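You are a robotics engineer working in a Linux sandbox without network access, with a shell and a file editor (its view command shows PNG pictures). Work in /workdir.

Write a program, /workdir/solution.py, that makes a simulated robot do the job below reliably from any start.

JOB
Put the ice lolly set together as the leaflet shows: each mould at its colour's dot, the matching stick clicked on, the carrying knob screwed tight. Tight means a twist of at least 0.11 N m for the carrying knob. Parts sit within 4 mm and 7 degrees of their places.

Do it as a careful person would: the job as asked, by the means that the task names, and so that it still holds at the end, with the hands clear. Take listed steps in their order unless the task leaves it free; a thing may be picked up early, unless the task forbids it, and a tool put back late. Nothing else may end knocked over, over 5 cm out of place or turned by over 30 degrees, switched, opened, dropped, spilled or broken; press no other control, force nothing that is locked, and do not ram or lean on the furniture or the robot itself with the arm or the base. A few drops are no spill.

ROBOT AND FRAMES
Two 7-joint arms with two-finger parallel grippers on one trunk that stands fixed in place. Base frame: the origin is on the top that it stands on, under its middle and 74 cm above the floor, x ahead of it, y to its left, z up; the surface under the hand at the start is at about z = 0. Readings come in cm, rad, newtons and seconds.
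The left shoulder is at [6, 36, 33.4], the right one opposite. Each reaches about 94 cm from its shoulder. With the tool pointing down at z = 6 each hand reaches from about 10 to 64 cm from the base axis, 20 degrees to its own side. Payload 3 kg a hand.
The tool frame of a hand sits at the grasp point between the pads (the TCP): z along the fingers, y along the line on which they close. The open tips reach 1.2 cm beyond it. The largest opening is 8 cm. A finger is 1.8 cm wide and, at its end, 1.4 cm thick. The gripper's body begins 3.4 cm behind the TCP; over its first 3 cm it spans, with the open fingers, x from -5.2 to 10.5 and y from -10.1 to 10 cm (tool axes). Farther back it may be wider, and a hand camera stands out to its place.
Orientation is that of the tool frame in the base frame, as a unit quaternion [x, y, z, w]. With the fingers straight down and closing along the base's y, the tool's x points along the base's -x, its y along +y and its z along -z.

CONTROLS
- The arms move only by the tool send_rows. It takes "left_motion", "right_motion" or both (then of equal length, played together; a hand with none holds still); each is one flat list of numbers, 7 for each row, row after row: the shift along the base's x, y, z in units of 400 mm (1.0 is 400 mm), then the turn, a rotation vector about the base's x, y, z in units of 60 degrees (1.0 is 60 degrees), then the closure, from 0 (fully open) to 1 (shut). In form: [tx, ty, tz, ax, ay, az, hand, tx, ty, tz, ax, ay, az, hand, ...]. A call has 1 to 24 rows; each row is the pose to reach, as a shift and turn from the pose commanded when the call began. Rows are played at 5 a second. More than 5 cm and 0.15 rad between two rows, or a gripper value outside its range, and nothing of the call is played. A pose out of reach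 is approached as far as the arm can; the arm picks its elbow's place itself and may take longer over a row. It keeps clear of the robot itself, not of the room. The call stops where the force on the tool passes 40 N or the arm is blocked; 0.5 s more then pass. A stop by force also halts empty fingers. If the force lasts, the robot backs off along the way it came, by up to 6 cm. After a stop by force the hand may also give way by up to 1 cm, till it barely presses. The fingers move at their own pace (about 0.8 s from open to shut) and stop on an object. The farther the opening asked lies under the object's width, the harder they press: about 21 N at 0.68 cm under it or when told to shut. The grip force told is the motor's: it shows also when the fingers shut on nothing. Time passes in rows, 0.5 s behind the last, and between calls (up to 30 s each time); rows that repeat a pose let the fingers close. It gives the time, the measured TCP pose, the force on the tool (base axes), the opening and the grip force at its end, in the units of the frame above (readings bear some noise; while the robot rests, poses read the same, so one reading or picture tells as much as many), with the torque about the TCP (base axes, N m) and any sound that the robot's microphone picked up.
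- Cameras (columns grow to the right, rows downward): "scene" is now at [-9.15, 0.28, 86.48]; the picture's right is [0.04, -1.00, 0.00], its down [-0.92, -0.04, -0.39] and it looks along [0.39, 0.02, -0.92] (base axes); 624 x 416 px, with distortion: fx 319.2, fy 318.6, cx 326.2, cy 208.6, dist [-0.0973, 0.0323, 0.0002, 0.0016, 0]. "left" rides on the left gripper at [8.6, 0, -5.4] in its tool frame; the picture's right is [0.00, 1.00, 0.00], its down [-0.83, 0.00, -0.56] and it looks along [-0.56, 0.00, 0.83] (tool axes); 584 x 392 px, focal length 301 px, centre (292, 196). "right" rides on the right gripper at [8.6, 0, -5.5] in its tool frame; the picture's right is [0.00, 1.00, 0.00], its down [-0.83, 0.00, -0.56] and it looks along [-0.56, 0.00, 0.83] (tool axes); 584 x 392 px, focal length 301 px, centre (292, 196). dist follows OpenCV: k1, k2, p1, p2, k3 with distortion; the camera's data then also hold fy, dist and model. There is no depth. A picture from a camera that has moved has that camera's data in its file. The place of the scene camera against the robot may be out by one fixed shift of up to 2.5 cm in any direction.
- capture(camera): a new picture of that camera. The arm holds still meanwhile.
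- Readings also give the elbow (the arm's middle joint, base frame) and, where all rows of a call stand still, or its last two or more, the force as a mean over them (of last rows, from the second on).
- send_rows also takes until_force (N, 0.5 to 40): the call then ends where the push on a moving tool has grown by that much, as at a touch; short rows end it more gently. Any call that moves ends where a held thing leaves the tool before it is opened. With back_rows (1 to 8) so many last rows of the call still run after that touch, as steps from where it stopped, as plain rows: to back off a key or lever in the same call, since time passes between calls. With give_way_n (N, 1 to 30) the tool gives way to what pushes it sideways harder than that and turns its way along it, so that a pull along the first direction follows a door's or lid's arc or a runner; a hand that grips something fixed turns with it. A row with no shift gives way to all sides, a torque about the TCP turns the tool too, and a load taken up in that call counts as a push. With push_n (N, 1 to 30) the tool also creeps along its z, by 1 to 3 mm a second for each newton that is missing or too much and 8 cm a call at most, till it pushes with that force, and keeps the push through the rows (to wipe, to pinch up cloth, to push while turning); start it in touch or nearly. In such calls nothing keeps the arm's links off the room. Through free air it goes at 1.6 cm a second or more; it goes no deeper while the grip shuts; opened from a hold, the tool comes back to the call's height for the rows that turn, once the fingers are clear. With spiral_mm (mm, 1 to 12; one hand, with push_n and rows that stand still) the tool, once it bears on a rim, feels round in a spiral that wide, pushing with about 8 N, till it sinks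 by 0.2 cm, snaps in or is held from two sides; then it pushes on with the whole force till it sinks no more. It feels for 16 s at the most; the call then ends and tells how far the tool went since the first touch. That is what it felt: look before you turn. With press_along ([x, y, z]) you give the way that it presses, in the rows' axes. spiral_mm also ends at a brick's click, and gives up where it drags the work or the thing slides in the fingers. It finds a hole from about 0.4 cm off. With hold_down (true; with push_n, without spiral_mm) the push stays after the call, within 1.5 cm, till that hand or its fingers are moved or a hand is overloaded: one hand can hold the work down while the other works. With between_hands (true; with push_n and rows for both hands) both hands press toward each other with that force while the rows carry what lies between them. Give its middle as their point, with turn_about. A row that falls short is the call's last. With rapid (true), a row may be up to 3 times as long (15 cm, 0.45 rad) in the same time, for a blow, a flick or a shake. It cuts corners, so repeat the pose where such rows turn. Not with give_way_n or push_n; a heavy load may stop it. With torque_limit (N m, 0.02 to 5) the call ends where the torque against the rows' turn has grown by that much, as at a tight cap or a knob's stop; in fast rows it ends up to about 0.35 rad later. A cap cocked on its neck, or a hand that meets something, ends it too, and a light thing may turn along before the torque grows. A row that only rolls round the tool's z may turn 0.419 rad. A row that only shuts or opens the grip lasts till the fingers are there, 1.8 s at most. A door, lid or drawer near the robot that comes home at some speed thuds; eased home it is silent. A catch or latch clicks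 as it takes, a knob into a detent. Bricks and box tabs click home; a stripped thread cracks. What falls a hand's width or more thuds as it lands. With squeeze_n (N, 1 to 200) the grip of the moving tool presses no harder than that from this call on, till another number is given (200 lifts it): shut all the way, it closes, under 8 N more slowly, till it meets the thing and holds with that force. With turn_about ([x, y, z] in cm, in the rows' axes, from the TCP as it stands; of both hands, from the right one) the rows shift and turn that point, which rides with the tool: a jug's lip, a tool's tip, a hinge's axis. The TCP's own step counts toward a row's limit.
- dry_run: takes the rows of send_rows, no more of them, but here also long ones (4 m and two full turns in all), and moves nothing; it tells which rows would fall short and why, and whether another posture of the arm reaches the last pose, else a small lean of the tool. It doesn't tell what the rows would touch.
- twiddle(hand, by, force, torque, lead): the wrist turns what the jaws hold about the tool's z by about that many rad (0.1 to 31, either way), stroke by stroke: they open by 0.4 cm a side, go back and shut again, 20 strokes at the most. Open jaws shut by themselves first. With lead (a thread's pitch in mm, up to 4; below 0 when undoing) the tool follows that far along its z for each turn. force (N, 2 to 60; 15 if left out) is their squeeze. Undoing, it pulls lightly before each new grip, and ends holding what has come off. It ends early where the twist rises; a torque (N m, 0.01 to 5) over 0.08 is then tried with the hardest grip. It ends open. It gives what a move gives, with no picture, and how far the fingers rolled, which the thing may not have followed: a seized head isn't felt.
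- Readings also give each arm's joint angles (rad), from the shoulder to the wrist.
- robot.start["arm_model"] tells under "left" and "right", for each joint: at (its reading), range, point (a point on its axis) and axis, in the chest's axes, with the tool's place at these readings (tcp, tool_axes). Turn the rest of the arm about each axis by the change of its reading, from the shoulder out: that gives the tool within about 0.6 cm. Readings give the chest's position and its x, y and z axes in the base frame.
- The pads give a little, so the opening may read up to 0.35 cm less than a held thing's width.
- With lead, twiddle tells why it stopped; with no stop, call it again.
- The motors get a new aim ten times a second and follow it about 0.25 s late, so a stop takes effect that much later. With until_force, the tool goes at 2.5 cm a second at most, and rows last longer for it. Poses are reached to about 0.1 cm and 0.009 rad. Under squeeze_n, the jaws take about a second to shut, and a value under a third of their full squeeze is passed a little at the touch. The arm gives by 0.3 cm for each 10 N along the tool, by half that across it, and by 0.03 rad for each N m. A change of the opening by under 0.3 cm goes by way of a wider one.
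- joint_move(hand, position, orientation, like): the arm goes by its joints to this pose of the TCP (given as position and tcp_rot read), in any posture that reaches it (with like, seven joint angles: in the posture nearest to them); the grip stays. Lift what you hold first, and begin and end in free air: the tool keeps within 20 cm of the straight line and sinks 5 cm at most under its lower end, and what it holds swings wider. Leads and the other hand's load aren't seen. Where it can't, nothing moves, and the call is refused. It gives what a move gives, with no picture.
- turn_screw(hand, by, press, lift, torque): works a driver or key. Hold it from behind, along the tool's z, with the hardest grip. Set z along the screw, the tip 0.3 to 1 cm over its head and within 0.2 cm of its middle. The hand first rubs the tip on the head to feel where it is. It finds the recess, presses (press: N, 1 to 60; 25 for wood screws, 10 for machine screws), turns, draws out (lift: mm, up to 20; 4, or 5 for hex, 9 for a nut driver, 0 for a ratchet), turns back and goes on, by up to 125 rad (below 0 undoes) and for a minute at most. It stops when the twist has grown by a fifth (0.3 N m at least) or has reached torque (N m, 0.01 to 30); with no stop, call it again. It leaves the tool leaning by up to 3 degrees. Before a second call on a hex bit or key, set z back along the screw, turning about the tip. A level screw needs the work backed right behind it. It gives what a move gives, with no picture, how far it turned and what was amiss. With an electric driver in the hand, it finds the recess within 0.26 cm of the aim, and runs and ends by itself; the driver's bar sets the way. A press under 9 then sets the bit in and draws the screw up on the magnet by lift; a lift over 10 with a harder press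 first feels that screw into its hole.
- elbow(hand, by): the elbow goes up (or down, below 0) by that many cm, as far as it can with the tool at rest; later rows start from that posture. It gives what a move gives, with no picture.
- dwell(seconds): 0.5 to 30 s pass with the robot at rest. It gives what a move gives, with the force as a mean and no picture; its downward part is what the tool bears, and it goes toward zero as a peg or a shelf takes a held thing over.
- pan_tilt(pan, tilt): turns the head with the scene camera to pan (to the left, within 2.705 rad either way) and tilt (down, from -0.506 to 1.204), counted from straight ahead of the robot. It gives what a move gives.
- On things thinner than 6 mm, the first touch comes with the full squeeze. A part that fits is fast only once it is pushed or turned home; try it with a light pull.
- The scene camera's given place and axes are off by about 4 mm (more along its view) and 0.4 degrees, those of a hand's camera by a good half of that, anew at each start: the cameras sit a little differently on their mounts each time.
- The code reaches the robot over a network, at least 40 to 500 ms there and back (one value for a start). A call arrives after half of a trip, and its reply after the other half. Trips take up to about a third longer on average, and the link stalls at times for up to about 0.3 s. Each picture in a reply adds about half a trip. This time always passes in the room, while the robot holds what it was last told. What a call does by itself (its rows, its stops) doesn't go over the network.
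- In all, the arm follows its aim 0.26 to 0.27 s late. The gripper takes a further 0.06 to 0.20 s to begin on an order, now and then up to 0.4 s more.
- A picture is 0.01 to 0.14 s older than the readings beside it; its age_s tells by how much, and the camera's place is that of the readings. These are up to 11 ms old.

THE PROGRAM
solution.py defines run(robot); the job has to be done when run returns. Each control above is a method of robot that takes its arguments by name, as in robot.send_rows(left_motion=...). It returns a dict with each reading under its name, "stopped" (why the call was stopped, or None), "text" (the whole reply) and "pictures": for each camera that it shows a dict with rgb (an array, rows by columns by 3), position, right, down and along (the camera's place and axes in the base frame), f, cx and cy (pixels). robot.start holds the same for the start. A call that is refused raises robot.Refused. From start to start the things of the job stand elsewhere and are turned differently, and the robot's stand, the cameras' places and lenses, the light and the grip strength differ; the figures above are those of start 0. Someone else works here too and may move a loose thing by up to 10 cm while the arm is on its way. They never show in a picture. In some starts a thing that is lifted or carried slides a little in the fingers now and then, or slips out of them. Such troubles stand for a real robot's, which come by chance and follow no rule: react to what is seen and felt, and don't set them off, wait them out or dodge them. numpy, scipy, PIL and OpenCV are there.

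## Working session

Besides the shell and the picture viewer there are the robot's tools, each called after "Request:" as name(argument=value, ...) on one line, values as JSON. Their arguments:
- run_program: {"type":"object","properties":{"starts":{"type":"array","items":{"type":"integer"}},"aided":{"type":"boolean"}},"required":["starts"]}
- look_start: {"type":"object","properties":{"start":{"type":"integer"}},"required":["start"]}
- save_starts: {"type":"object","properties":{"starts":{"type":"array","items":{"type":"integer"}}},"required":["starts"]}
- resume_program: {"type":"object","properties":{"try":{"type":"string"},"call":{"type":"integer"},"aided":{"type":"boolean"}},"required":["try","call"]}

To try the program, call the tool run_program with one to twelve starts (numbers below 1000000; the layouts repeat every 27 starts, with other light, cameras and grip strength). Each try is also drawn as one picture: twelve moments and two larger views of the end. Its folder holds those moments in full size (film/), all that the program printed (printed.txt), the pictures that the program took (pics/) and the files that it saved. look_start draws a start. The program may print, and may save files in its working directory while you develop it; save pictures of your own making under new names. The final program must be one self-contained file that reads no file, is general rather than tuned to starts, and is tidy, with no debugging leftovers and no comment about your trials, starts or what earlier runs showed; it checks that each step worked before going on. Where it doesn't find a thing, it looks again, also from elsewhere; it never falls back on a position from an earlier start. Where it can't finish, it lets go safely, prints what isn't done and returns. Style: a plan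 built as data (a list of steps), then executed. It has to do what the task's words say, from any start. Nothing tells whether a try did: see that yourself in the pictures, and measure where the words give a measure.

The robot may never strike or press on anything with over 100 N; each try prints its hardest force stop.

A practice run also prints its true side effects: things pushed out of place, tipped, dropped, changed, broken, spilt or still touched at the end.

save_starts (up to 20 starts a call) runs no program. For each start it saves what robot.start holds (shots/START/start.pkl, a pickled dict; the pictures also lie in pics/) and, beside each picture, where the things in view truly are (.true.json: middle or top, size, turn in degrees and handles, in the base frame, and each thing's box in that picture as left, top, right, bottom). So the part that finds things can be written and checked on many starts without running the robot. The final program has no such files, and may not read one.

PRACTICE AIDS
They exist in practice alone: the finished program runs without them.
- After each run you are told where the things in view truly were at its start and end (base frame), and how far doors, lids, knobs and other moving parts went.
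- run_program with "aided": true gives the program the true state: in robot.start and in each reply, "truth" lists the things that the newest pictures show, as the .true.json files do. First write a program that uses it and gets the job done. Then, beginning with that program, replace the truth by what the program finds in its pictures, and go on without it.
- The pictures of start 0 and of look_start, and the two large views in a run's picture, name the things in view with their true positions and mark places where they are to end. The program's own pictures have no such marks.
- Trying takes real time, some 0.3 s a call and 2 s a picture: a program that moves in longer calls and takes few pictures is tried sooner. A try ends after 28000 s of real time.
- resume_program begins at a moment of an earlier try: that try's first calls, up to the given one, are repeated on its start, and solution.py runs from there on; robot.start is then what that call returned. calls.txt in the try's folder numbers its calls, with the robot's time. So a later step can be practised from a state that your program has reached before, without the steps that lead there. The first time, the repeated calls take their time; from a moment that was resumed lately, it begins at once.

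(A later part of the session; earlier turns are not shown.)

View /workdir/runs/034_start1010/film.png

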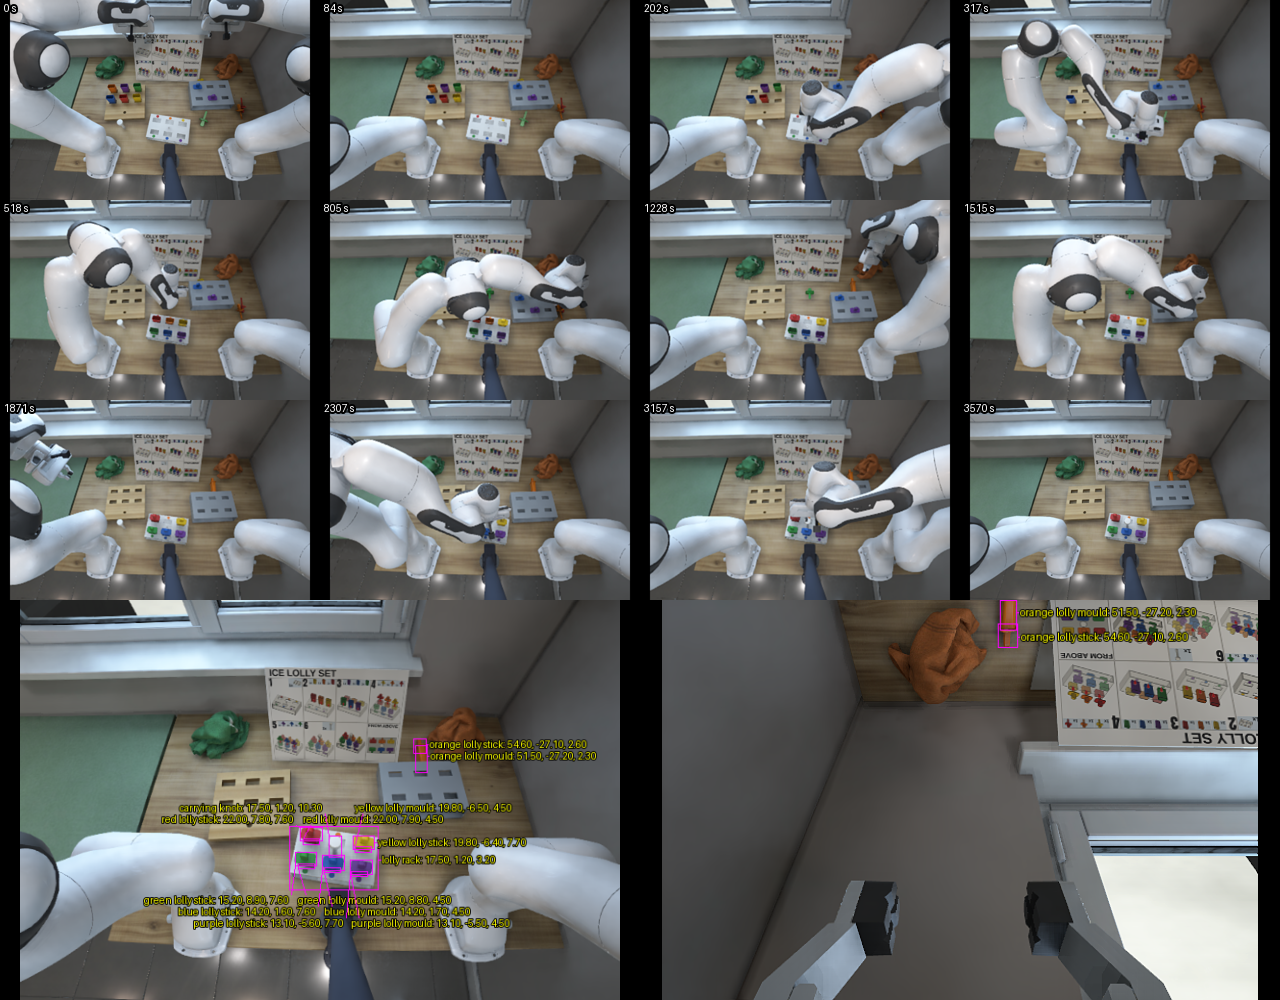

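```bash
cd /workdir && sed -n 429,541p runs/034_start1010/dev.txt | cut -c1-210
```

```text
[332 852s] pick orange stick cost 5.6 right z3.7 w1.2 p45 s0.5 k30 q[ 1.17  1.02 -1.35  2.55  1.02  1.51  1.62] out[0. 0. 0.] (1.1s)
[333 855s]    send_rows right [ 43.31 -36.03  64.4 ] o 3.76 F [0.6, 0.0, 0.2] Tz -0.01     
[334 858s]    joint_move left [57.28 -3.03 43.46] o 2.61 F [0.1, 0.5, -0.6] Tz 0.0     
[335 860s]    joint_move left [43.31 36.04 64.37] o 2.61 F [0.9, 0.6, 0.7] Tz -0.02     
[336 863s]    joint_move right [ 43.23 -36.96  23.79] o 3.76 F [0.0, -1.0, -1.1] Tz 0.05     
[337 866s]    joint_move right [ 36.42 -40.43  17.82] o 3.76 F [0.5, -0.6, -0.9] Tz 0.03     
[338 868s]    joint_move right [ 34.27 -43.31  21.88] o 3.76 F [0.1, 0.2, 0.0] Tz -0.02     
[339 870s]    joint_move right [ 34.33 -43.26   7.82] o 3.76 F [-0.9, -0.3, 0.3] Tz -0.01     
[340 870s]   pic 68 right
[340 870s] refit orange stick 0.77 moved [-0.15 -0.06 -0.08  0.01 -0.02  0.04] ERR [-0.16 -0.12 -0.11] tilt 67/68 yaw -1 (0.1s)
[340 870s] confirm orange stick ERR [-0.01 -0.06 -0.01] tilt 69/68 yaw -2 (0.3s)
[341 872s]    send_rows right [ 34.33 -43.39   7.81] o 3.76 F [0.7, 0.0, -0.3] Tz 0.0     
[342 875s]    send_rows right [ 31.8  -41.82   3.77] o 3.76 F [-0.5, 0.2, 0.6] Tz -0.02 {'until_force': 3.0}    
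[343 877s]    send_rows right [ 31.8  -41.81   3.76] o 1.16 F [0.4, 0.2, -0.6] Tz 0.06     
[344 878s]    send_rows right [ 31.8  -41.81   3.77] o 1.16 F [-0.7, 0.3, 0.7] Tz -0.02 {'until_force': 10}    
[345 880s]    send_rows right [ 31.78 -41.83   6.27] o 1.16 F [0.1, 0.0, -0.3] Tz -0.02 {'until_force': 10}    
[346 883s]    send_rows right [ 31.79 -41.8    9.3 ] o 1.16 F [-0.8, 0.1, -0.5] Tz 0.01 {'until_force': 10}    
[347 883s]   pic 69 right
[347 883s] inspect orange stick None held [-2.33 -0.    2.79] z[ 0.71  0.   -0.7 ] ERR [ 0.07  0.57 -0.97] tilt 71/86 yaw -30 (0.0s)
[348 885s]    joint_move right [ 37.68 -45.65  18.93] o 1.16 F [0.5, -0.6, -0.8] Tz -0.05     
[349 885s] REFUSED joint_move it found no way there; nothing moved right [ 1.55  0.09 -1.07  2.44  0.16  1.75  1.04] from [array([ 0. , -0.6,  0. ,  1.9, -0. ,  1.6,  0. ]), array([ 1.21,  0.89, -1.62,  2.42,  
[350 888s]    joint_move right [ 32.95 -31.78  17.82] o 1.16 F [0.5, 0.2, -0.2] Tz 0.0     
[351 890s]    joint_move right [ 27.28 -21.84  21.83] o 1.16 F [1.0, -0.6, -0.7] Tz 0.01     
[352 893s]    joint_move right [20.42  0.37 19.23] o 1.16 F [-0.3, 0.7, -0.7] Tz -0.03     
[353 893s]   pic 70 right
[353 893s] inspect orange stick 0.87 held [-2.82  0.01  1.98] z[ 0.71  0.   -0.7 ] ERR [-0.12 -0.14  0.03] tilt 1/18 yaw 0 (0.0s)
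[353 893s] find_seat [20.33  0.24  7.6 ] ERR [-0.07  0.24 -0.  ] tilt 0/0 yaw 1 (0.1s)
[354 895s]    send_rows right [20.22 -0.31 18.96] o 1.16 F [0.4, -0.3, 0.6] Tz 0.0     
[355 898s]    send_rows right [20.32 -0.24 16.3 ] o 1.16 F [0.7, -1.2, 0.6] Tz 0.0 {'until_force': 10} stopped in row 10 (right hand): FORCE   
[356 899s]    send_rows right [20.28 -0.34 18.9 ] o 1.16 F [0.0, -0.3, -0.1] Tz -0.01     
[356 899s] PRINT Trying to click the orange stick on: it did not go into its seat.
[357 903s]    joint_move right [39.29 -7.74 19.77] o 1.16 F [0.0, -0.8, -0.3] Tz 0.01     
[358 906s]    joint_move right [ 50.   -28.03  14.97] o 1.16 F [0.0, -0.9, -0.6] Tz 0.03     DQ like [ 0.25  0.04 -0.07  2.58  0.01  0.53 -2.97] got [ 0.45  0.04 -0.27  2.57  0.02  0.53 -2.97]
[359 906s]   pic 71 right
[359 906s] inspect orange stick None held [-2.82  0.01  1.98] z[ 0.71  0.   -0.7 ] ERR [ 0.08 -0.14 -0.11] tilt 45/63 yaw 1 (0.1s)
[360 910s]    joint_move right [39.32 -7.79 19.89] o 1.16 F [0.2, -0.3, 0.2] Tz 0.01     
[361 913s]    joint_move right [20.2  -0.41 19.01] o 1.16 F [-0.2, 0.2, 0.1] Tz 0.02     
[362 913s]   pic 72 right
[362 913s] inspect orange stick None held [-2.82  0.01  1.98] z[ 0.71  0.   -0.7 ] ERR [-0.05 -0.13  0.01] tilt 1/18 yaw 1 (0.0s)
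[362 913s] find_seat [20.35  0.09  7.6 ] ERR [-0.05  0.09 -0.  ] tilt 0/0 yaw 0 (0.1s)
[363 915s]    send_rows right [20.24 -0.41 19.01] o 1.16 F [0.4, -1.2, -1.0] Tz 0.02     
[364 920s]    send_rows right [20.23 -0.51 12.02] o 1.16 F [0.3, -1.3, -0.5] Tz 0.01 {'until_force': 10}    
[365 922s]    send_rows right [20.25 -0.51 11.7 ] o 1.16 F [0.4, -2.2, 1.6] Tz -0.03 {'until_force': 8} stopped in row 5 (right hand): FORCE   
[366 924s]    send_rows right [20.33 -0.16 12.01] o 1.16 F [-0.8, -2.0, -0.2] Tz 0.02 {'until_force': 10}    
[367 926s]    send_rows right [20.36 -0.17 11.74] o 1.16 F [-0.1, 0.0, 2.3] Tz -0.01 {'until_force': 8} stopped in row 5 (right hand): FORCE   
[368 927s]    send_rows right [20.24 -0.77 12.02] o 1.16 F [0.0, -0.5, 0.9] Tz -0.02 {'until_force': 10}    
[369 929s]    send_rows right [20.26 -0.74 11.58] o 1.16 F [-0.5, 0.3, 1.7] Tz -0.03 {'until_force': 8} stopped in row 6 (right hand): FORCE   
[370 931s]    send_rows right [20.01 -0.24 12.01] o 1.16 F [-0.1, -0.2, 0.3] Tz -0.02 {'until_force': 10}    
[371 933s]    send_rows right [20.09 -0.3  11.74] o 1.16 F [-0.4, -1.1, 1.7] Tz -0.01 {'until_force': 8} stopped in row 5 (right hand): FORCE   
[372 934s]    send_rows right [20.49 -0.64 12.05] o 1.16 F [0.5, 1.0, 0.6] Tz -0.01 {'until_force': 10}    
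[373 937s]    send_rows right [20.49 -0.65 11.63] o 1.16 F [-0.6, -0.6, 1.8] Tz -0.02 {'until_force': 8} stopped in row 6 (right hand): FORCE   
[374 938s]    send_rows right [19.9  -0.58 11.92] o 1.16 F [-0.6, 1.3, 0.1] Tz 0.0 {'until_force': 10}    
[375 940s]    send_rows right [20.01 -0.54 11.72] o 1.16 F [0.6, -0.3, 1.1] Tz 0.02 {'until_force': 8} stopped in row 5 (right hand): FORCE   
[376 942s]    send_rows right [20.57 -0.33 12.07] o 1.16 F [0.3, 1.0, 0.3] Tz 0.01 {'until_force': 10}    
[377 944s]    send_rows right [20.52 -0.23 11.68] o 1.16 F [0.1, -0.3, 2.0] Tz 0.04 {'until_force': 8} stopped in row 6 (right hand): FORCE   
[378 946s]    send_rows right [20.31  0.06 12.01] o 1.16 F [-0.5, -2.0, -0.1] Tz -0.01 {'until_force': 10}    
[379 948s]    send_rows right [20.31  0.12 11.73] o 1.16 F [-0.9, -1.7, 3.2] Tz 0.0 {'until_force': 8} stopped in row 6 (right hand): FORCE   
[380 950s]    send_rows right [19.89 -0.97 12.06] o 1.16 F [-0.2, 0.2, -0.4] Tz 0.03 {'until_force': 10}    
[381 951s]    send_rows right [19.92 -0.94 11.95] o 1.16 F [-0.3, -0.4, 3.8] Tz 0.01 {'until_force': 8} stopped in row 4 (right hand): FORCE   
[382 953s]    send_rows right [20.87 -0.26 11.95] o 1.16 F [-0.1, -0.5, -0.6] Tz 0.01 {'until_force': 10}    
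[383 955s]    send_rows right [20.78 -0.27 11.77] o 1.16 F [-0.7, 0.2, 1.2] Tz -0.01 {'until_force': 8} stopped in row 5 (right hand): FORCE   
[384 957s]    send_rows right [19.65 -0.34 12.08] o 1.16 F [0.0, 0.9, -0.2] Tz 0.01 {'until_force': 10}    
[385 959s]    send_rows right [19.7  -0.32 11.93] o 1.16 F [1.7, 0.8, -0.1] Tz 0.02 {'until_force': 8} stopped in row 4 (right hand): FORCE   
[386 960s]    send_rows right [20.74 -0.81 12.01] o 1.16 F [-0.7, -0.9, 1.1] Tz -0.03 {'until_force': 10}    
[387 962s]    send_rows right [20.72 -0.77 11.96] o 1.16 F [-0.3, -0.5, 1.7] Tz -0.03 {'until_force': 8} stopped in row 4 (right hand): FORCE   
[388 964s]    send_rows right [20.01  0.12 12.04] o 1.16 F [-0.4, 0.1, -0.6] Tz -0.02 {'until_force': 10}    
[389 966s]    send_rows right [20.14  0.1  11.78] o 1.16 F [0.4, -0.2, 1.8] Tz 0.01 {'until_force': 8} stopped in row 5 (right hand): FORCE   
[390 968s]    send_rows right [20.18 -0.99 12.06] o 1.16 F [1.7, 1.0, 1.2] Tz -0.05 {'until_force': 10}    
[391 970s]    send_rows right [20.2  -0.98 11.94] o 1.16 F [0.5, 0.3, 1.0] Tz 0.02 {'until_force': 8} stopped in row 4 (right hand): FORCE   
[392 971s]    send_rows right [20.59 -0.05 12.04] o 1.16 F [-1.6, -1.3, -1.6] Tz 0.02 {'until_force': 10}    
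[393 973s]    send_rows right [20.59  0.02 11.92] o 1.16 F [-0.1, -0.2, 1.7] Tz 0.06 {'until_force': 8} stopped in row 4 (right hand): FORCE   
[394 975s]    send_rows right [19.72 -0.64 12.05] o 1.16 F [1.3, 0.7, 0.3] Tz -0.02 {'until_force': 10}    
[395 977s]    send_rows right [19.76 -0.61 11.88] o 1.16 F [0.5, -0.1, 1.2] Tz -0.01 {'until_force': 8} stopped in row 4 (right hand): FORCE   
[396 979s]    send_rows right [20.85 -0.49 12.04] o 1.16 F [-2.8, 0.1, 0.0] Tz 0.04 {'until_force': 10}    
[397 980s]    send_rows right [20.83 -0.46 11.87] o 1.16 F [-1.1, 0.5, 1.5] Tz 0.03 {'until_force': 8} stopped in row 4 (right hand): FORCE   
[398 982s]    send_rows right [19.77 -0.12 12.04] o 1.16 F [2.0, -1.2, -1.1] Tz 0.01 {'until_force': 10}    
[399 984s]    send_rows right [19.8  -0.1  11.88] o 1.16 F [0.1, 0.1, 0.6] Tz 0.02 {'until_force': 8} stopped in row 4 (right hand): FORCE   
[400 986s]    send_rows right [20.45 -0.92 12.08] o 1.16 F [-1.1, 2.3, 0.9] Tz -0.02 {'until_force': 10}    
[401 988s]    send_rows right [20.48 -0.94 11.85] o 1.16 F [0.0, 2.1, 1.4] Tz -0.02 {'until_force': 8} stopped in row 5 (right hand): FORCE   
[402 990s]    send_rows right [20.42 -1.01 18.96] o 1.16 F [-0.9, 0.2, -0.5] Tz 0.02     
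[402 990s] PRINT Trying to click the orange stick on: it did not go into its seat.
[403 993s]    joint_move right [39.15 -8.08 19.81] o 1.16 F [0.6, -0.6, 0.1] Tz 0.01     
[404 996s]    joint_move right [ 50.02 -27.97  15.03] o 1.16 F [0.1, 0.8, -1.0] Tz 0.01     DQ like [ 0.25  0.04 -0.07  2.58  0.01  0.53 -2.97] got [ 0.41  0.04 -0.22  2.58  0.02  0.53 -2.97]
[405 996s]   pic 73 right
[405 996s] inspect orange stick None held [-2.82  0.01  1.98] z[ 0.71  0.   -0.7 ] ERR [ 0.1  -0.07 -0.06] tilt 45/62 yaw 0 (0.0s)
[406 1000s]    joint_move right [39.27 -7.81 19.84] o 1.16 F [-0.2, -0.2, 0.0] Tz -0.01     
[407 1003s]    joint_move right [20.23 -0.43 19.  ] o 1.16 F [-0.6, -0.1, -0.3] Tz 0.01     
[408 1003s]   pic 74 right
[408 1003s] inspect orange stick None held [-2.82  0.01  1.98] z[ 0.71  0.   -0.7 ] ERR [-0.   -0.16  0.1 ] tilt 1/17 yaw 1 (0.1s)
[408 1003s] find_seat [20.67  0.94  7.6 ] ERR [ 0.17 -0.26 -7.4 ] tilt 0/13 yaw 1 (0.1s)
[409 1006s]    send_rows right [20.56  0.4  18.97] o 1.16 F [-0.5, 0.1, -0.1] Tz 0.0     
[410 1009s]    send_rows right [20.55  0.38 15.39] o 1.16 F [-0.2, 0.2, 0.1] Tz 0.02 {'until_force': 10} stopped in row 12 (right hand): FORCE HEARD snap  
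[411 1011s]    send_rows right [20.65  0.37 19.02] o 1.16 F [0.1, 0.3, 0.0] Tz -0.02     
[411 1011s] PRINT Trying to click the orange stick on: it did not go into its seat.
[412 1014s]    joint_move right [38.35 -8.89 21.25] o 1.16 F [0.7, 0.1, -0.4] Tz -0.01     DQ like [ 0.8   0.02 -0.08  2.33 -0.06  1.18 -1.56] got [ 1.01  0.02 -0.29  2.33 -0.06  1.19 -1.55]
[413 1017s]    joint_move right [ 50.01 -27.97  14.97] o 1.16 F [0.1, 1.1, -0.7] Tz -0.04     
[414 1017s]   pic 75 right
[414 1017s] inspect orange stick None held [-2.82  0.01  1.98] z[ 0.71  0.   -0.7 ] ERR [ 0.19  0.02 -0.11] tilt 45/62 yaw 0 (0.1s)
[415 1021s]    joint_move right [38.33 -8.89 21.24] o 1.16 F [-0.2, -0.3, 0.2] Tz 0.01     DQ like [ 0.8   0.02 -0.08  2.33 -0.06  1.18 -1.55] got [ 0.53  0.02  0.2   2.33 -0.07  1.18 -1.55]
[416 1024s]    joint_move right [20.55  0.41 19.02] o 1.16 F [-0.5, 0.4, 0.2] Tz 0.04     
[417 1024s]   pic 76 right
[417 1024s] inspect orange stick None held [-2.82  0.01  1.98] z[ 0.71  0.   -0.7 ] ERR [-0.1  -0.21  0.12] tilt 1/17 yaw 0 (0.1s)
[417 1024s] find_seat [20.65  0.93  7.6 ] ERR [-0.15 -1.07 -8.1 ] tilt 0/17 yaw -0 (0.1s)
[418 1026s]    send_rows right [20.58  0.4  19.  ] o 1.16 F [0.5, 0.0, -0.6] Tz -0.01     
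[419 1030s]    send_rows right [20.56  0.4  15.33] o 1.16 F [-0.2, 0.1, 2.7] Tz -0.01 {'until_force': 10} stopped in row 12 (right hand): FORCE   
[420 1031s]    send_rows right [20.56  0.36 19.02] o 1.16 F [0.6, -0.8, -0.6] Tz -0.03     
[420 1031s] PRINT Trying to click the orange stick on: it did not go into its seat.
[421 1035s]    joint_move right [38.21 -8.95 21.21] o 1.16 F [-0.8, -0.6, -0.6] Tz 0.04     DQ like [ 0.77  0.02 -0.05  2.34 -0.06  1.18 -1.55] got [ 0.95  0.02 -0.23  2.34 -0.06  1.18 -1.55]
[422 1038s]    joint_move right [ 49.99 -27.94  14.98] o 1.16 F [-0.4, 0.4, -0.5] Tz 0.0     
[423 1042s]    send_rows right [ 50.02 -27.94   6.91] o 1.16 F [0.1, 0.1, -0.2] Tz -0.01 {'until_force': 2.0} stopped in row 16 (right hand): FORCE   
[424 1044s]    send_rows right [ 49.92 -27.94   6.94] o 3.65 F [-0.1, 0.0, 0.0] Tz 0.01     
[425 1046s]    send_rows right [ 49.98 -27.94  11.96] o 3.65 F [-0.2, -0.6, 0.0] Tz 0.01     
[425 1046s] put_down right [ 49.98 -27.94  11.96] (0.5s)
```

```bash
cd /workdir; ls; wc -l src/*.py
```

```text
build.py
core.py
dev.txt
pics
py
runs
shots
solution.py
solution_032.py
src
src_021
src_022
src_025
src_027
src_032
start0
tools
view
    12 src/00_head.py
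   190 src/10_geometry.py
   147 src/20_arm.py
   165 src/30_space.py
   135 src/40_things.py
   259 src/45_vision.py
   284 src/50_finding.py
   114 src/55_scene.py
   182 src/60_robot.py
   299 src/65_planning.py
   246 src/70_looking.py
   375 src/80_handling.py
    69 src/90_plan.py
  2477 total
```

```bash
cd /workdir; cat src/80_handling.py src/90_plan.py
```

```text
# ----------------------------------------------------------------------------
# Handling the parts.
# ----------------------------------------------------------------------------

TOUCH, SLIDING_PUSH = 3.0, 12.0

# How far above its seat a part meets the rim if it is off, and how far below that it is surely in;
# with how many newtons it feels for its way in, and is pushed home; how far apart the tries are;
# how near its seat it counts as put there.
Fitting = namedtuple("Fitting", "entry sink feel push hop near")
FITTINGS = {MOULD: Fitting(4.6, 1.2, 2.5, 5, 0.28, 0.6), STICK: Fitting(0.55, 0.25, 8, 14, 0.32, 1.1),
            KNOB: Fitting(0.45, 0.25, 2.5, 4, 0.17, 0.9)}
HOPS = np.concatenate([[0 * EX], ring(1, 0, 6)[[0, 3, 1, 4, 2, 5]], ring(1.9, 0, 12)[np.arange(12) * 5 % 12]])

KNOB_GRIP, KNOB_WIDTH, KNOB_FLATS = 4.55, 3.05, np.pi / 6
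THREAD_PITCH, SCREWED_DOWN = 0.125, 10.3
TIGHT = 0.2


class Worker:
    def __init__(self, link):
        self.scene = Scene(link.start)
        self.robot = Robot(link, self.scene)
        self.eyes, self.planner = Eyes(self.robot), Planner(self.robot)

    def get_ready(self):
        """Takes both hands up and back, clear of whatever may stand on the table."""
        for hand in self.robot.hands:
            up = raised(hand.aim, max(0, 36 - hand.aim[2, 3]))
            self.robot.glide(hand, up, step=4)
            if up[0, 3] > 52:
                self.robot.glide(hand, shift(52 - up[0, 3], 0, 2) @ up, step=4)
            self.robot.rest(hand)

    def get_ready_for(self, part):
        for hand in self.robot.hands:
            if hand.load not in (None, part):
                self.put_down(hand)
        if self.scene.outdated:
            self.eyes.survey(OVERVIEW)

    def let_go(self, hand):
        """Opens the fingers and draws them back."""
        hand.load = None
        self.robot.jaws(hand, hand.release)
        self.robot.glide(hand, backed(hand.aim, HOVER))

    def take(self, hand, part, grip, part_pose):
        """Goes in from hovering and shuts the fingers on a part; backs out if that fails."""
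        robot, tool = self.robot, part_pose @ grip.tool
        hand.release = grip.opening
        robot.glide(hand, backed(tool, HOVER))
        robot.glide(hand, tool, step=0.8, until_force=TOUCH)
        if length(hand.lag(tool)) > 0.45:
            self.let_go(hand)
            raise Trouble("the fingers did not get all the way in")
        off = difference(np.eye(4), inverse(hand.tool) @ tool) * [1, 0, 1, 0, 1, 0]
        robot.jaws(hand, 0)
        if not EMPTY < hand.opening < grip.width + 1.2:
            self.let_go(hand)
            raise self.eyes.lose_track(part)
        hand.load, hand.held = part, nudged(np.eye(4), off) @ inverse(grips_of(part.shape).tool[grip.number])

    def plan_pick(self, part):
        self.eyes.locate(part)
        self.eyes.locate_neighbours(part)
        return self.planner.pick(part)

    def pick_up(self, part):
        """Picks a part up, after making room where it is hemmed in.  Gives the hand."""
        pick = self.plan_pick(part)
        for _ in range(5):
            if not self.make_room(part, pick.cost + 1.5 * len(part.failed_grips)):
                break
            pick = self.plan_pick(part)
        if pick.hand is None:
            part.views, part.match = [], 0.0
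        self.lift(part, pick)
        return pick.hand

    def make_room(self, part, cost):
        """Slides a holder or lays a part aside, if that is worth it against a pick of that cost."""
        scene, alone = self.scene, cost
        if cost < AWKWARD:
            return False
        by = self.planner.drawing_out(part)
        if by is not None:
            self.slide(scene.rack, by)
            return True
        if scene.lying_near(part):
            with scene.supposing(scene.lying_near(part)):
                alone = self.planner.pick(part).cost
        by, in_the_way = self.planner.clearing(part, alone)
        if by is not None and not in_the_way:
            self.slide(scene.stand, by)
            return True
        if by is None and alone + CLEARING_COST < cost:
            in_the_way = scene.lying_near(part)
        picks = {other: self.plan_pick(other) for other in in_the_way}
        other = min(picks, key=lambda other: picks[other].cost, default=None)
        if other is None or picks[other].cost >= cost:
            return False
        self.lift(other, picks[other])
        self.put_down(picks[other].hand)
        return True

    def slide(self, holder, by):
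        """Slides a holder under two spread fingertips, and looks where everything is then."""
        robot, sliding = self.robot, self.planner.sliding(holder, by)
        if sliding is None:
            raise NoWay(f"no arm gets at the {holder.name}")
        hand, posture, tool = sliding
        holder.home = holder.pose[:3, 3] if holder.home is None else holder.home
        robot.jaws(hand, WIDEST)
        robot.go(hand, posture, raised(tool, HOVER))
        if robot.glide(hand, raised(tool, 1), until_force=TOUCH):
            self.press(hand, 2, TOUCH)
            shares = np.concatenate([np.zeros(4), np.linspace(0, 1, 18), np.ones(2)])
            robot.rows(hand, shift(np.outer(shares, by)) @ hand.aim, push_n=SLIDING_PUSH)
            self.scene.slide(holder, -hand.lag(tool) * [1, 1, 0])
        robot.glide(hand, raised(hand.aim, HOVER))
        self.eyes.survey(OVERVIEW)

    def slide_back(self, stand):
        self.get_ready_for(stand)
        if stand.pose is None:
            raise self.eyes.lose_track(stand)
        self.slide(stand, stand.home - stand.pose[:3, 3])

    def approach(self, part, pick):
        if pick.hand is None:
            raise Trouble("there is no grip that an arm can reach")
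        part.failed_grips.append(part.pose @ pick.grip.tool)
        self.robot.jaws(pick.hand, pick.grip.opening)
        self.robot.go(pick.hand, pick.posture, backed(part.pose @ pick.grip.tool, HOVER))

    def lift(self, part, pick):
        robot, hand, grip = self.robot, pick.hand, pick.grip
        self.approach(part, pick)
        self.eyes.confirm(hand, part)
        if self.planner.surroundings(part)[0].gap(gripper(grip.opening).at(part.pose @ grip.tool)) < -0.1:
            raise Trouble("there is less room than it seemed")
        for stirred in self.scene.lying_near(part) + [part]:
            stirred.views = []
        self.take(hand, part, grip, part.pose)
        start = hand.aim
        part.forget()
        for by in pick.way_out:
            if not robot.glide(hand, shift(by) @ start, step=0.8, until_force=10):
                self.scene.outdated = True
                self.let_go(hand)
                raise Trouble("it did not come away")
        part.failed_grips, part.was_pressed = [], False

    def hold_over_table(self, hand):
        """Takes a hand, with its fingers down, above a bare spot of the table."""
        spots = lattice(np.arange(18, 57, 4), np.arange(-48, self.scene.left - 10, 4), [3])
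        room = (self.scene.solids() + self.scene.feet)[1:].nearest(spots)
        cost = 0.01 * length(spots - hand.tool[:3, 3]) - 0.5 * room.clip(0, 13)
        some = np.argsort(cost)[:40]
        tools = (shift(spots[some])[:, None] @ turn(1, np.pi) @ turn(2, np.arange(6) * np.pi / 3)).reshape(-1, 4, 4)
        q, effort = self.planner.reach(hand, np.stack([tools, raised(tools, 12)], 1))
        best = (effort + np.repeat(cost[some], 6)).argmin()
        if effort[best] == np.inf:
            raise NoWay("there is no bare spot within reach")
        self.robot.go(hand, q[best], raised(tools[best], 12))

    def check_load(self, hand, views=None):
        """Measures how the load lies in the fingers; gives it up if that cannot be made out."""
        seen = self.eyes.inspect(hand, views or [self.robot.picture(hand, hand.load)])
        if is_missing(seen, FAINT if hand.load.shape is KNOB else 0.45):
            self.put_down(hand)
            raise Trouble("it is not in the fingers as it should be")

    def put_down(self, hand):
        """Lays the load on a bare spot of the table."""
        self.hold_over_table(hand)
        self.robot.glide(hand, raised(hand.aim, 1.6 - hand.aim[2, 3]), step=0.6, until_force=TOUCH - 1)
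        hand.load.pose, hand.release = hand.tool @ hand.held, min(hand.opening + 2.5, WIDEST)
        self.let_go(hand)

    def pass_over(self, giver):
        """Gives the load to the other hand, which takes it in a better grip."""
        robot, taker, part = self.robot, self.robot.other(giver), giver.load
        grip, giver_posture, giver_tool, taker_posture, taker_tool = self.planner.passing(giver, giver.release)
        robot.jaws(taker, grip.opening)
        robot.go(giver, giver_posture, giver_tool)
        robot.travel(taker, taker_posture, taker_tool)
        self.check_load(giver, [robot.picture(hand, part) for hand in (giver, taker)])
        tool = giver.tool @ giver.held @ grip.tool
        if gripper(giver.release).at(giver.tool).gap(gripper(grip.opening).at(tool)) < 0.2:
            raise Trouble("it has slid in the fingers")
        self.take(taker, part, grip, giver.tool @ giver.held)
        self.let_go(giver)
        return taker

    def bring(self, part):
        """Brings a part above its seat in a grip that can set it in; gives the hand and that seat."""
        hand = self.robot.holder(part)
        if hand:
            self.hold_over_table(hand)
        else:
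            hand = self.pick_up(part)
        for _ in range(4):
            self.check_load(hand)
            (cost,), (posture,), (seat,) = self.planner.settings(hand, part, inverse(hand.held)[None], [hand.release])
            if cost < 2.5 * PASSING_COST:
                self.robot.go(hand, posture, raised(self.scene.rack.pose @ seat @ inverse(hand.held), RISE))
                return hand, seat
            hand = self.pass_over(hand)
        raise Trouble("no grip was found to set it in with")

    def lower(self, hand, seat):
        """Lowers the load into its seat and pushes it home; comes back up if it does not go in."""
        robot = self.robot
        view = robot.picture(hand, hand.load)
        seen = self.eyes.inspect(hand, [view], may_pivot=False)
        target = self.eyes.find_seat(hand, view, seat)
        goal = target @ inverse(hand.held)
        if is_missing(seen, FAINT) or self.scene.in_rack().gap(gripper(hand.release).at(goal)) < 0.1:
            raise Trouble("it has slid in the fingers")
        robot.glide(hand, raised(goal, RISE))
        if hand.load.shape is KNOB:
            goal = self.feel_for_stud(hand, goal)
        if not (self.find_way_in(hand, goal) and self.push_home(hand, goal)):
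            robot.glide(hand, raised(hand.aim, goal[2, 3] + RISE - hand.aim[2, 3]))
            raise Trouble("it did not go into its seat")
        return target

    def feel_for_stud(self, hand, goal):
        """Touches the stud's top with the rim of the knob's foot; gives the goal at its true height."""
        fitting = FITTINGS[KNOB]
        above = shift(0.5 * unit(goal[:3, 1] * [1, 1, 0]) + (fitting.entry + 0.7) * EZ) @ goal
        self.robot.glide(hand, above, step=0.4, until_force=fitting.feel + 2)
        self.robot.glide(hand, raised(above, -1.4), step=0.15, until_force=fitting.feel)
        error = -hand.lag(goal)[2] - fitting.entry
        self.robot.glide(hand, raised(hand.aim, 0.6 if abs(error) < 0.5 else RISE))
        if abs(error) >= 0.5:
            raise Trouble("the stud was not felt where it should be")
        return raised(goal, error)

    def find_way_in(self, hand, goal):
        """Feels for the opening, hop by hop around where it was seen; tells whether the load is in it."""
        robot, fitting = self.robot, FITTINGS[hand.load.shape]
        across = unit(goal[:3, 1] * [1, 1, 0])
        for offset in fitting.hop * HOPS @ [np.cross(across, EZ), across, EZ]:
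            above = shift(offset + (fitting.entry + 0.5) * EZ) @ goal
            if not robot.glide(hand, above, step=0.4, until_force=fitting.feel + 2):
                return False
            robot.glide(hand, raised(above, -0.95 - fitting.sink), step=0.15, until_force=fitting.feel)
            if self.clicked() or -hand.lag(goal)[2] < fitting.entry - fitting.sink:
                return True
        return False

    def clicked(self):
        return any("snap" in sound for sound in self.robot.sounds)

    def press(self, hand, depth, force):
        self.robot.glide(hand, raised(hand.aim, -depth), step=0.25, until_force=force)

    def push_home(self, hand, goal):
        """Pushes the load down; tells whether it has got to its seat."""
        fitting = FITTINGS[hand.load.shape]
        if not self.clicked():
            self.press(hand, hand.aim[2, 3] - goal[2, 3] + 0.8, fitting.push)
        if hand.load.shape is STICK and not self.clicked():
            # With the pads loose, the fingertips press on the lid and the stick can right itself.
            self.robot.jaws(hand, hand.opening + 0.45)
            self.press(hand, 2.2, fitting.push)
            return True
        if hand.load.shape is KNOB:
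            axis = shift((hand.aim @ hand.held)[:3, 3])
            started = axis @ turn(2, -min(0.8, hand.room_to_roll()[1] - 0.05)) @ inverse(axis) @ hand.aim
            self.robot.glide(hand, raised(started, -0.15))
        return self.clicked() or abs(hand.lag(goal)[2]) < 0.45

    def hover_over(self, part, height, opening):
        """Brings a hand, with its fingers down, above a point on the axis of a part on the rack."""
        hand, posture, tool = self.planner.from_above(part, part.pose[:3, 3] + height * EZ)
        self.robot.jaws(hand, opening)
        self.robot.go(hand, posture, tool)
        self.eyes.find_rack_again([self.robot.picture(hand)], self.scene.in_rack() + part.solids())
        return hand

    def press_on_top(self, hand, part, force):
        """Presses on an upright part with the fingers shut, and so feels how high it stands."""
        reach = part.shape.points[:, 2].max() + FINGERTIP
        top = shift(part.pose[:3, 3] + reach * EZ) @ frame_along(-EZ, hand.aim[:3, 0])
        self.robot.jaws(hand, 0)
        self.robot.glide(hand, raised(top, 1.2), until_force=TOUCH)
        self.press(hand, 2.5, force)
        part.pose = raised(part.pose, -hand.lag(top)[2])
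        self.robot.glide(hand, raised(hand.aim, HOVER))

    def is_at_seat(self, part):
        if self.robot.holder(part) or part.was_pressed:
            return False
        self.eyes.locate(part)
        return self.scene.off_seat(part, part.pose) < FITTINGS[part.shape].near

    def set_in(self, part):
        """Sets a mould into the rack, clicks a stick onto its mould, or starts the knob on its thread."""
        self.get_ready_for(part)
        self.robot.sounds.clear()
        if not self.is_at_seat(part):
            hand, seat = self.bring(part)
            self.robot.sounds.clear()
            part.pose, part.match = self.lower(hand, seat), 1.0
            self.let_go(hand)
            if not self.clicked() and not self.eyes.sits_right(part, [self.robot.picture(hand)]):
                raise self.eyes.lose_track(part)
        if part.shape is STICK and not self.clicked():
            part.was_pressed = True
            self.press_on_top(self.hover_over(part, 6, 0), part, FITTINGS[STICK].push)
            if not self.clicked() and abs(part.pose[2, 3] - part.seat[2, 3]) > 0.25:
                raise self.eyes.lose_track(part)
        part.is_set, part.was_pressed = True, False

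    def straighten(self, stick):
        """Takes a stick that leans, moves it upright with its mould and pushes both home."""
        self.get_ready_for(stick)
        pick = self.planner.pick(stick)
        self.approach(stick, pick)
        self.take(pick.hand, stick, pick.grip, stick.pose)
        seats = self.scene.rack.pose @ stick.seat @ turn(2, np.array([0, np.pi]))
        stick.pose, stick.is_straight = seats[apart(seats, stick.pose)[1].argmin()], True
        self.robot.glide(pick.hand, raised(stick.pose @ inverse(pick.hand.held), 0.3), step=0.3, until_force=10)
        self.press(pick.hand, 1.2, FITTINGS[STICK].push)
        self.let_go(pick.hand)

    def tighten(self, knob):
        """Turns the knob until the twist stops two strokes running, then feels that it is down."""
        robot, stops = self.robot, 0
        self.get_ready_for(knob)
        hand = self.hover_over(knob, KNOB_GRIP, KNOB_WIDTH + 1.5)
        hand.release = KNOB_WIDTH + 1.5
        for _ in range(16):
            head = shift(knob.pose[:3, 3] + KNOB_GRIP * EZ)
            robot.roll(hand, -max(0, (hand.room_to_roll()[0] - 0.2) // KNOB_FLATS) * KNOB_FLATS)
            if robot.glide(hand, head @ frame_along(-EZ, hand.aim[:3, 0]), step=0.8, until_force=TOUCH):
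                robot.jaws(hand, 0)
            if abs(hand.opening - KNOB_WIDTH) > 0.25:
                self.let_go(hand)
                knob.is_set = False
                raise self.eyes.lose_track(knob)
            stops = stops + 1 if self.stroke(hand, knob) else 0
            if stops == 2:
                break
            robot.jaws(hand, hand.release)
        self.let_go(hand)
        self.press_on_top(hand, knob, TOUCH)
        knob.is_tight = stops == 2 and abs(knob.pose[2, 3] - SCREWED_DOWN) < 0.25
        if not knob.is_tight:
            raise Trouble("it is not screwed down yet")

    def stroke(self, hand, knob):
        """Turns the knob as far as the wrist goes; tells whether the twist of a tight knob ended that.

        A push holds the light rack still meanwhile, and slow rows keep the turn from overshooting.
        """
        robot, before = self.robot, hand.q[6]
        angle = hand.room_to_roll()[1] - 0.4
        robot.glide(hand, raised(hand.aim, -0.36))
        robot.roll(hand, angle, 0.08 + THREAD_PITCH * angle / (2 * np.pi), step=0.11, torque_limit=TIGHT)
        height = knob.pose[2, 3] - THREAD_PITCH * abs(hand.q[6] - before) / (2 * np.pi)
        knob.pose = raised(knob.pose, max(height, SCREWED_DOWN) - knob.pose[2, 3])
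        return "torque" in robot.stopped

    def withdraw(self):
        """Lays down whatever is still held and takes the hands away."""
        for hand in self.robot.hands:
            with contextlib.suppress(Trouble):
                if hand.load:
                    self.put_down(hand)
                self.robot.rest(hand)
# ----------------------------------------------------------------------------
# The job.
# ----------------------------------------------------------------------------

# A step works on a thing till that thing has the state named; first the parts in needs have to be set.
# Stages 2 to 6 are the pictures of the leaflet; stage 7 has work only where something has to be put right.
Step = namedtuple("Step", "stage text action thing state needs")

ROWS = {colour: row for row, colours in enumerate((("yellow", "orange", "red"), ("purple", "blue", "green")))
        for colour in colours}
PLAN = [
    *[Step(2 + row, f"set the {colour} mould at its dot", Worker.set_in, f"{colour} mould", "is_set", ())
      for colour, row in ROWS.items()],
    *[Step(4 + row, f"click the {colour} stick on", Worker.set_in, f"{colour} stick", "is_set", (f"{colour} mould",))
      for colour, row in ROWS.items()],
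    Step(6, "start the carrying knob on its stud", Worker.set_in, "knob", "is_set", ()),
    Step(6, "screw the carrying knob tight", Worker.tighten, "knob", "is_tight", ("knob",)),
    *[Step(7, f"straighten the {colour} stick", Worker.straighten, f"{colour} stick", "is_straight", (f"{colour} stick",))
      for colour in ROWS],
    Step(7, "slide the drying stand back to its place", Worker.slide_back, "stand", "is_home", ()),
]
TRIES_AT_A_TIME, TRIES_IN_ALL, ROUNDS = 4, 24, 3


def in_turn(plan):
    """The steps stage by stage; after each stage, all the steps so far get another turn."""
    for stage, steps in itertools.groupby(plan, lambda step: step.stage):
        yield from steps
        yield from (step for step in plan if step.stage <= stage)


def is_done(step, things):
    return getattr(things[step.thing], step.state)


def attempt(text, worker, action, *arguments):
    """Tells whether an action ran through.  What goes wrong is reported; a surprise calls for a new look round."""
    try:
        action(*arguments)
    except Exception as trouble:
        worker.scene.outdated |= not isinstance(trouble, Trouble)
        print(f"Trying to {text}: {trouble}.")
        return False
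    return True


def carry_out(step, worker, tries):
    """Tries a step until it has been seen to work."""
    things = worker.scene.things
    for _ in range(min(TRIES_AT_A_TIME, TRIES_IN_ALL - tries[step])):
        if not is_done(step, things) and all(things[name].is_set for name in step.needs):
            tries[step] += 1
            attempt(step.text, worker, step.action, worker, things[step.thing])


def run(robot):
    worker, tries = Worker(robot), Counter()
    attempt("get ready", worker, worker.get_ready)
    for _ in range(ROUNDS):
        for step in in_turn(PLAN):
            carry_out(step, worker, tries)
        attempt("free the hands", worker, worker.withdraw)
        checked = any(attempt("look the set over", worker, worker.eyes.review) for _ in range(TRIES_AT_A_TIME))
        undone = [step.text for step in PLAN if not is_done(step, worker.scene.things)]
        undone += [] if checked else ["look the set over"]
        if not undone:
            break
    attempt("take the hands away", worker, worker.withdraw)
    print("Not done: " + "; ".join(undone) + "." if undone else "The lolly set is put together.")
```

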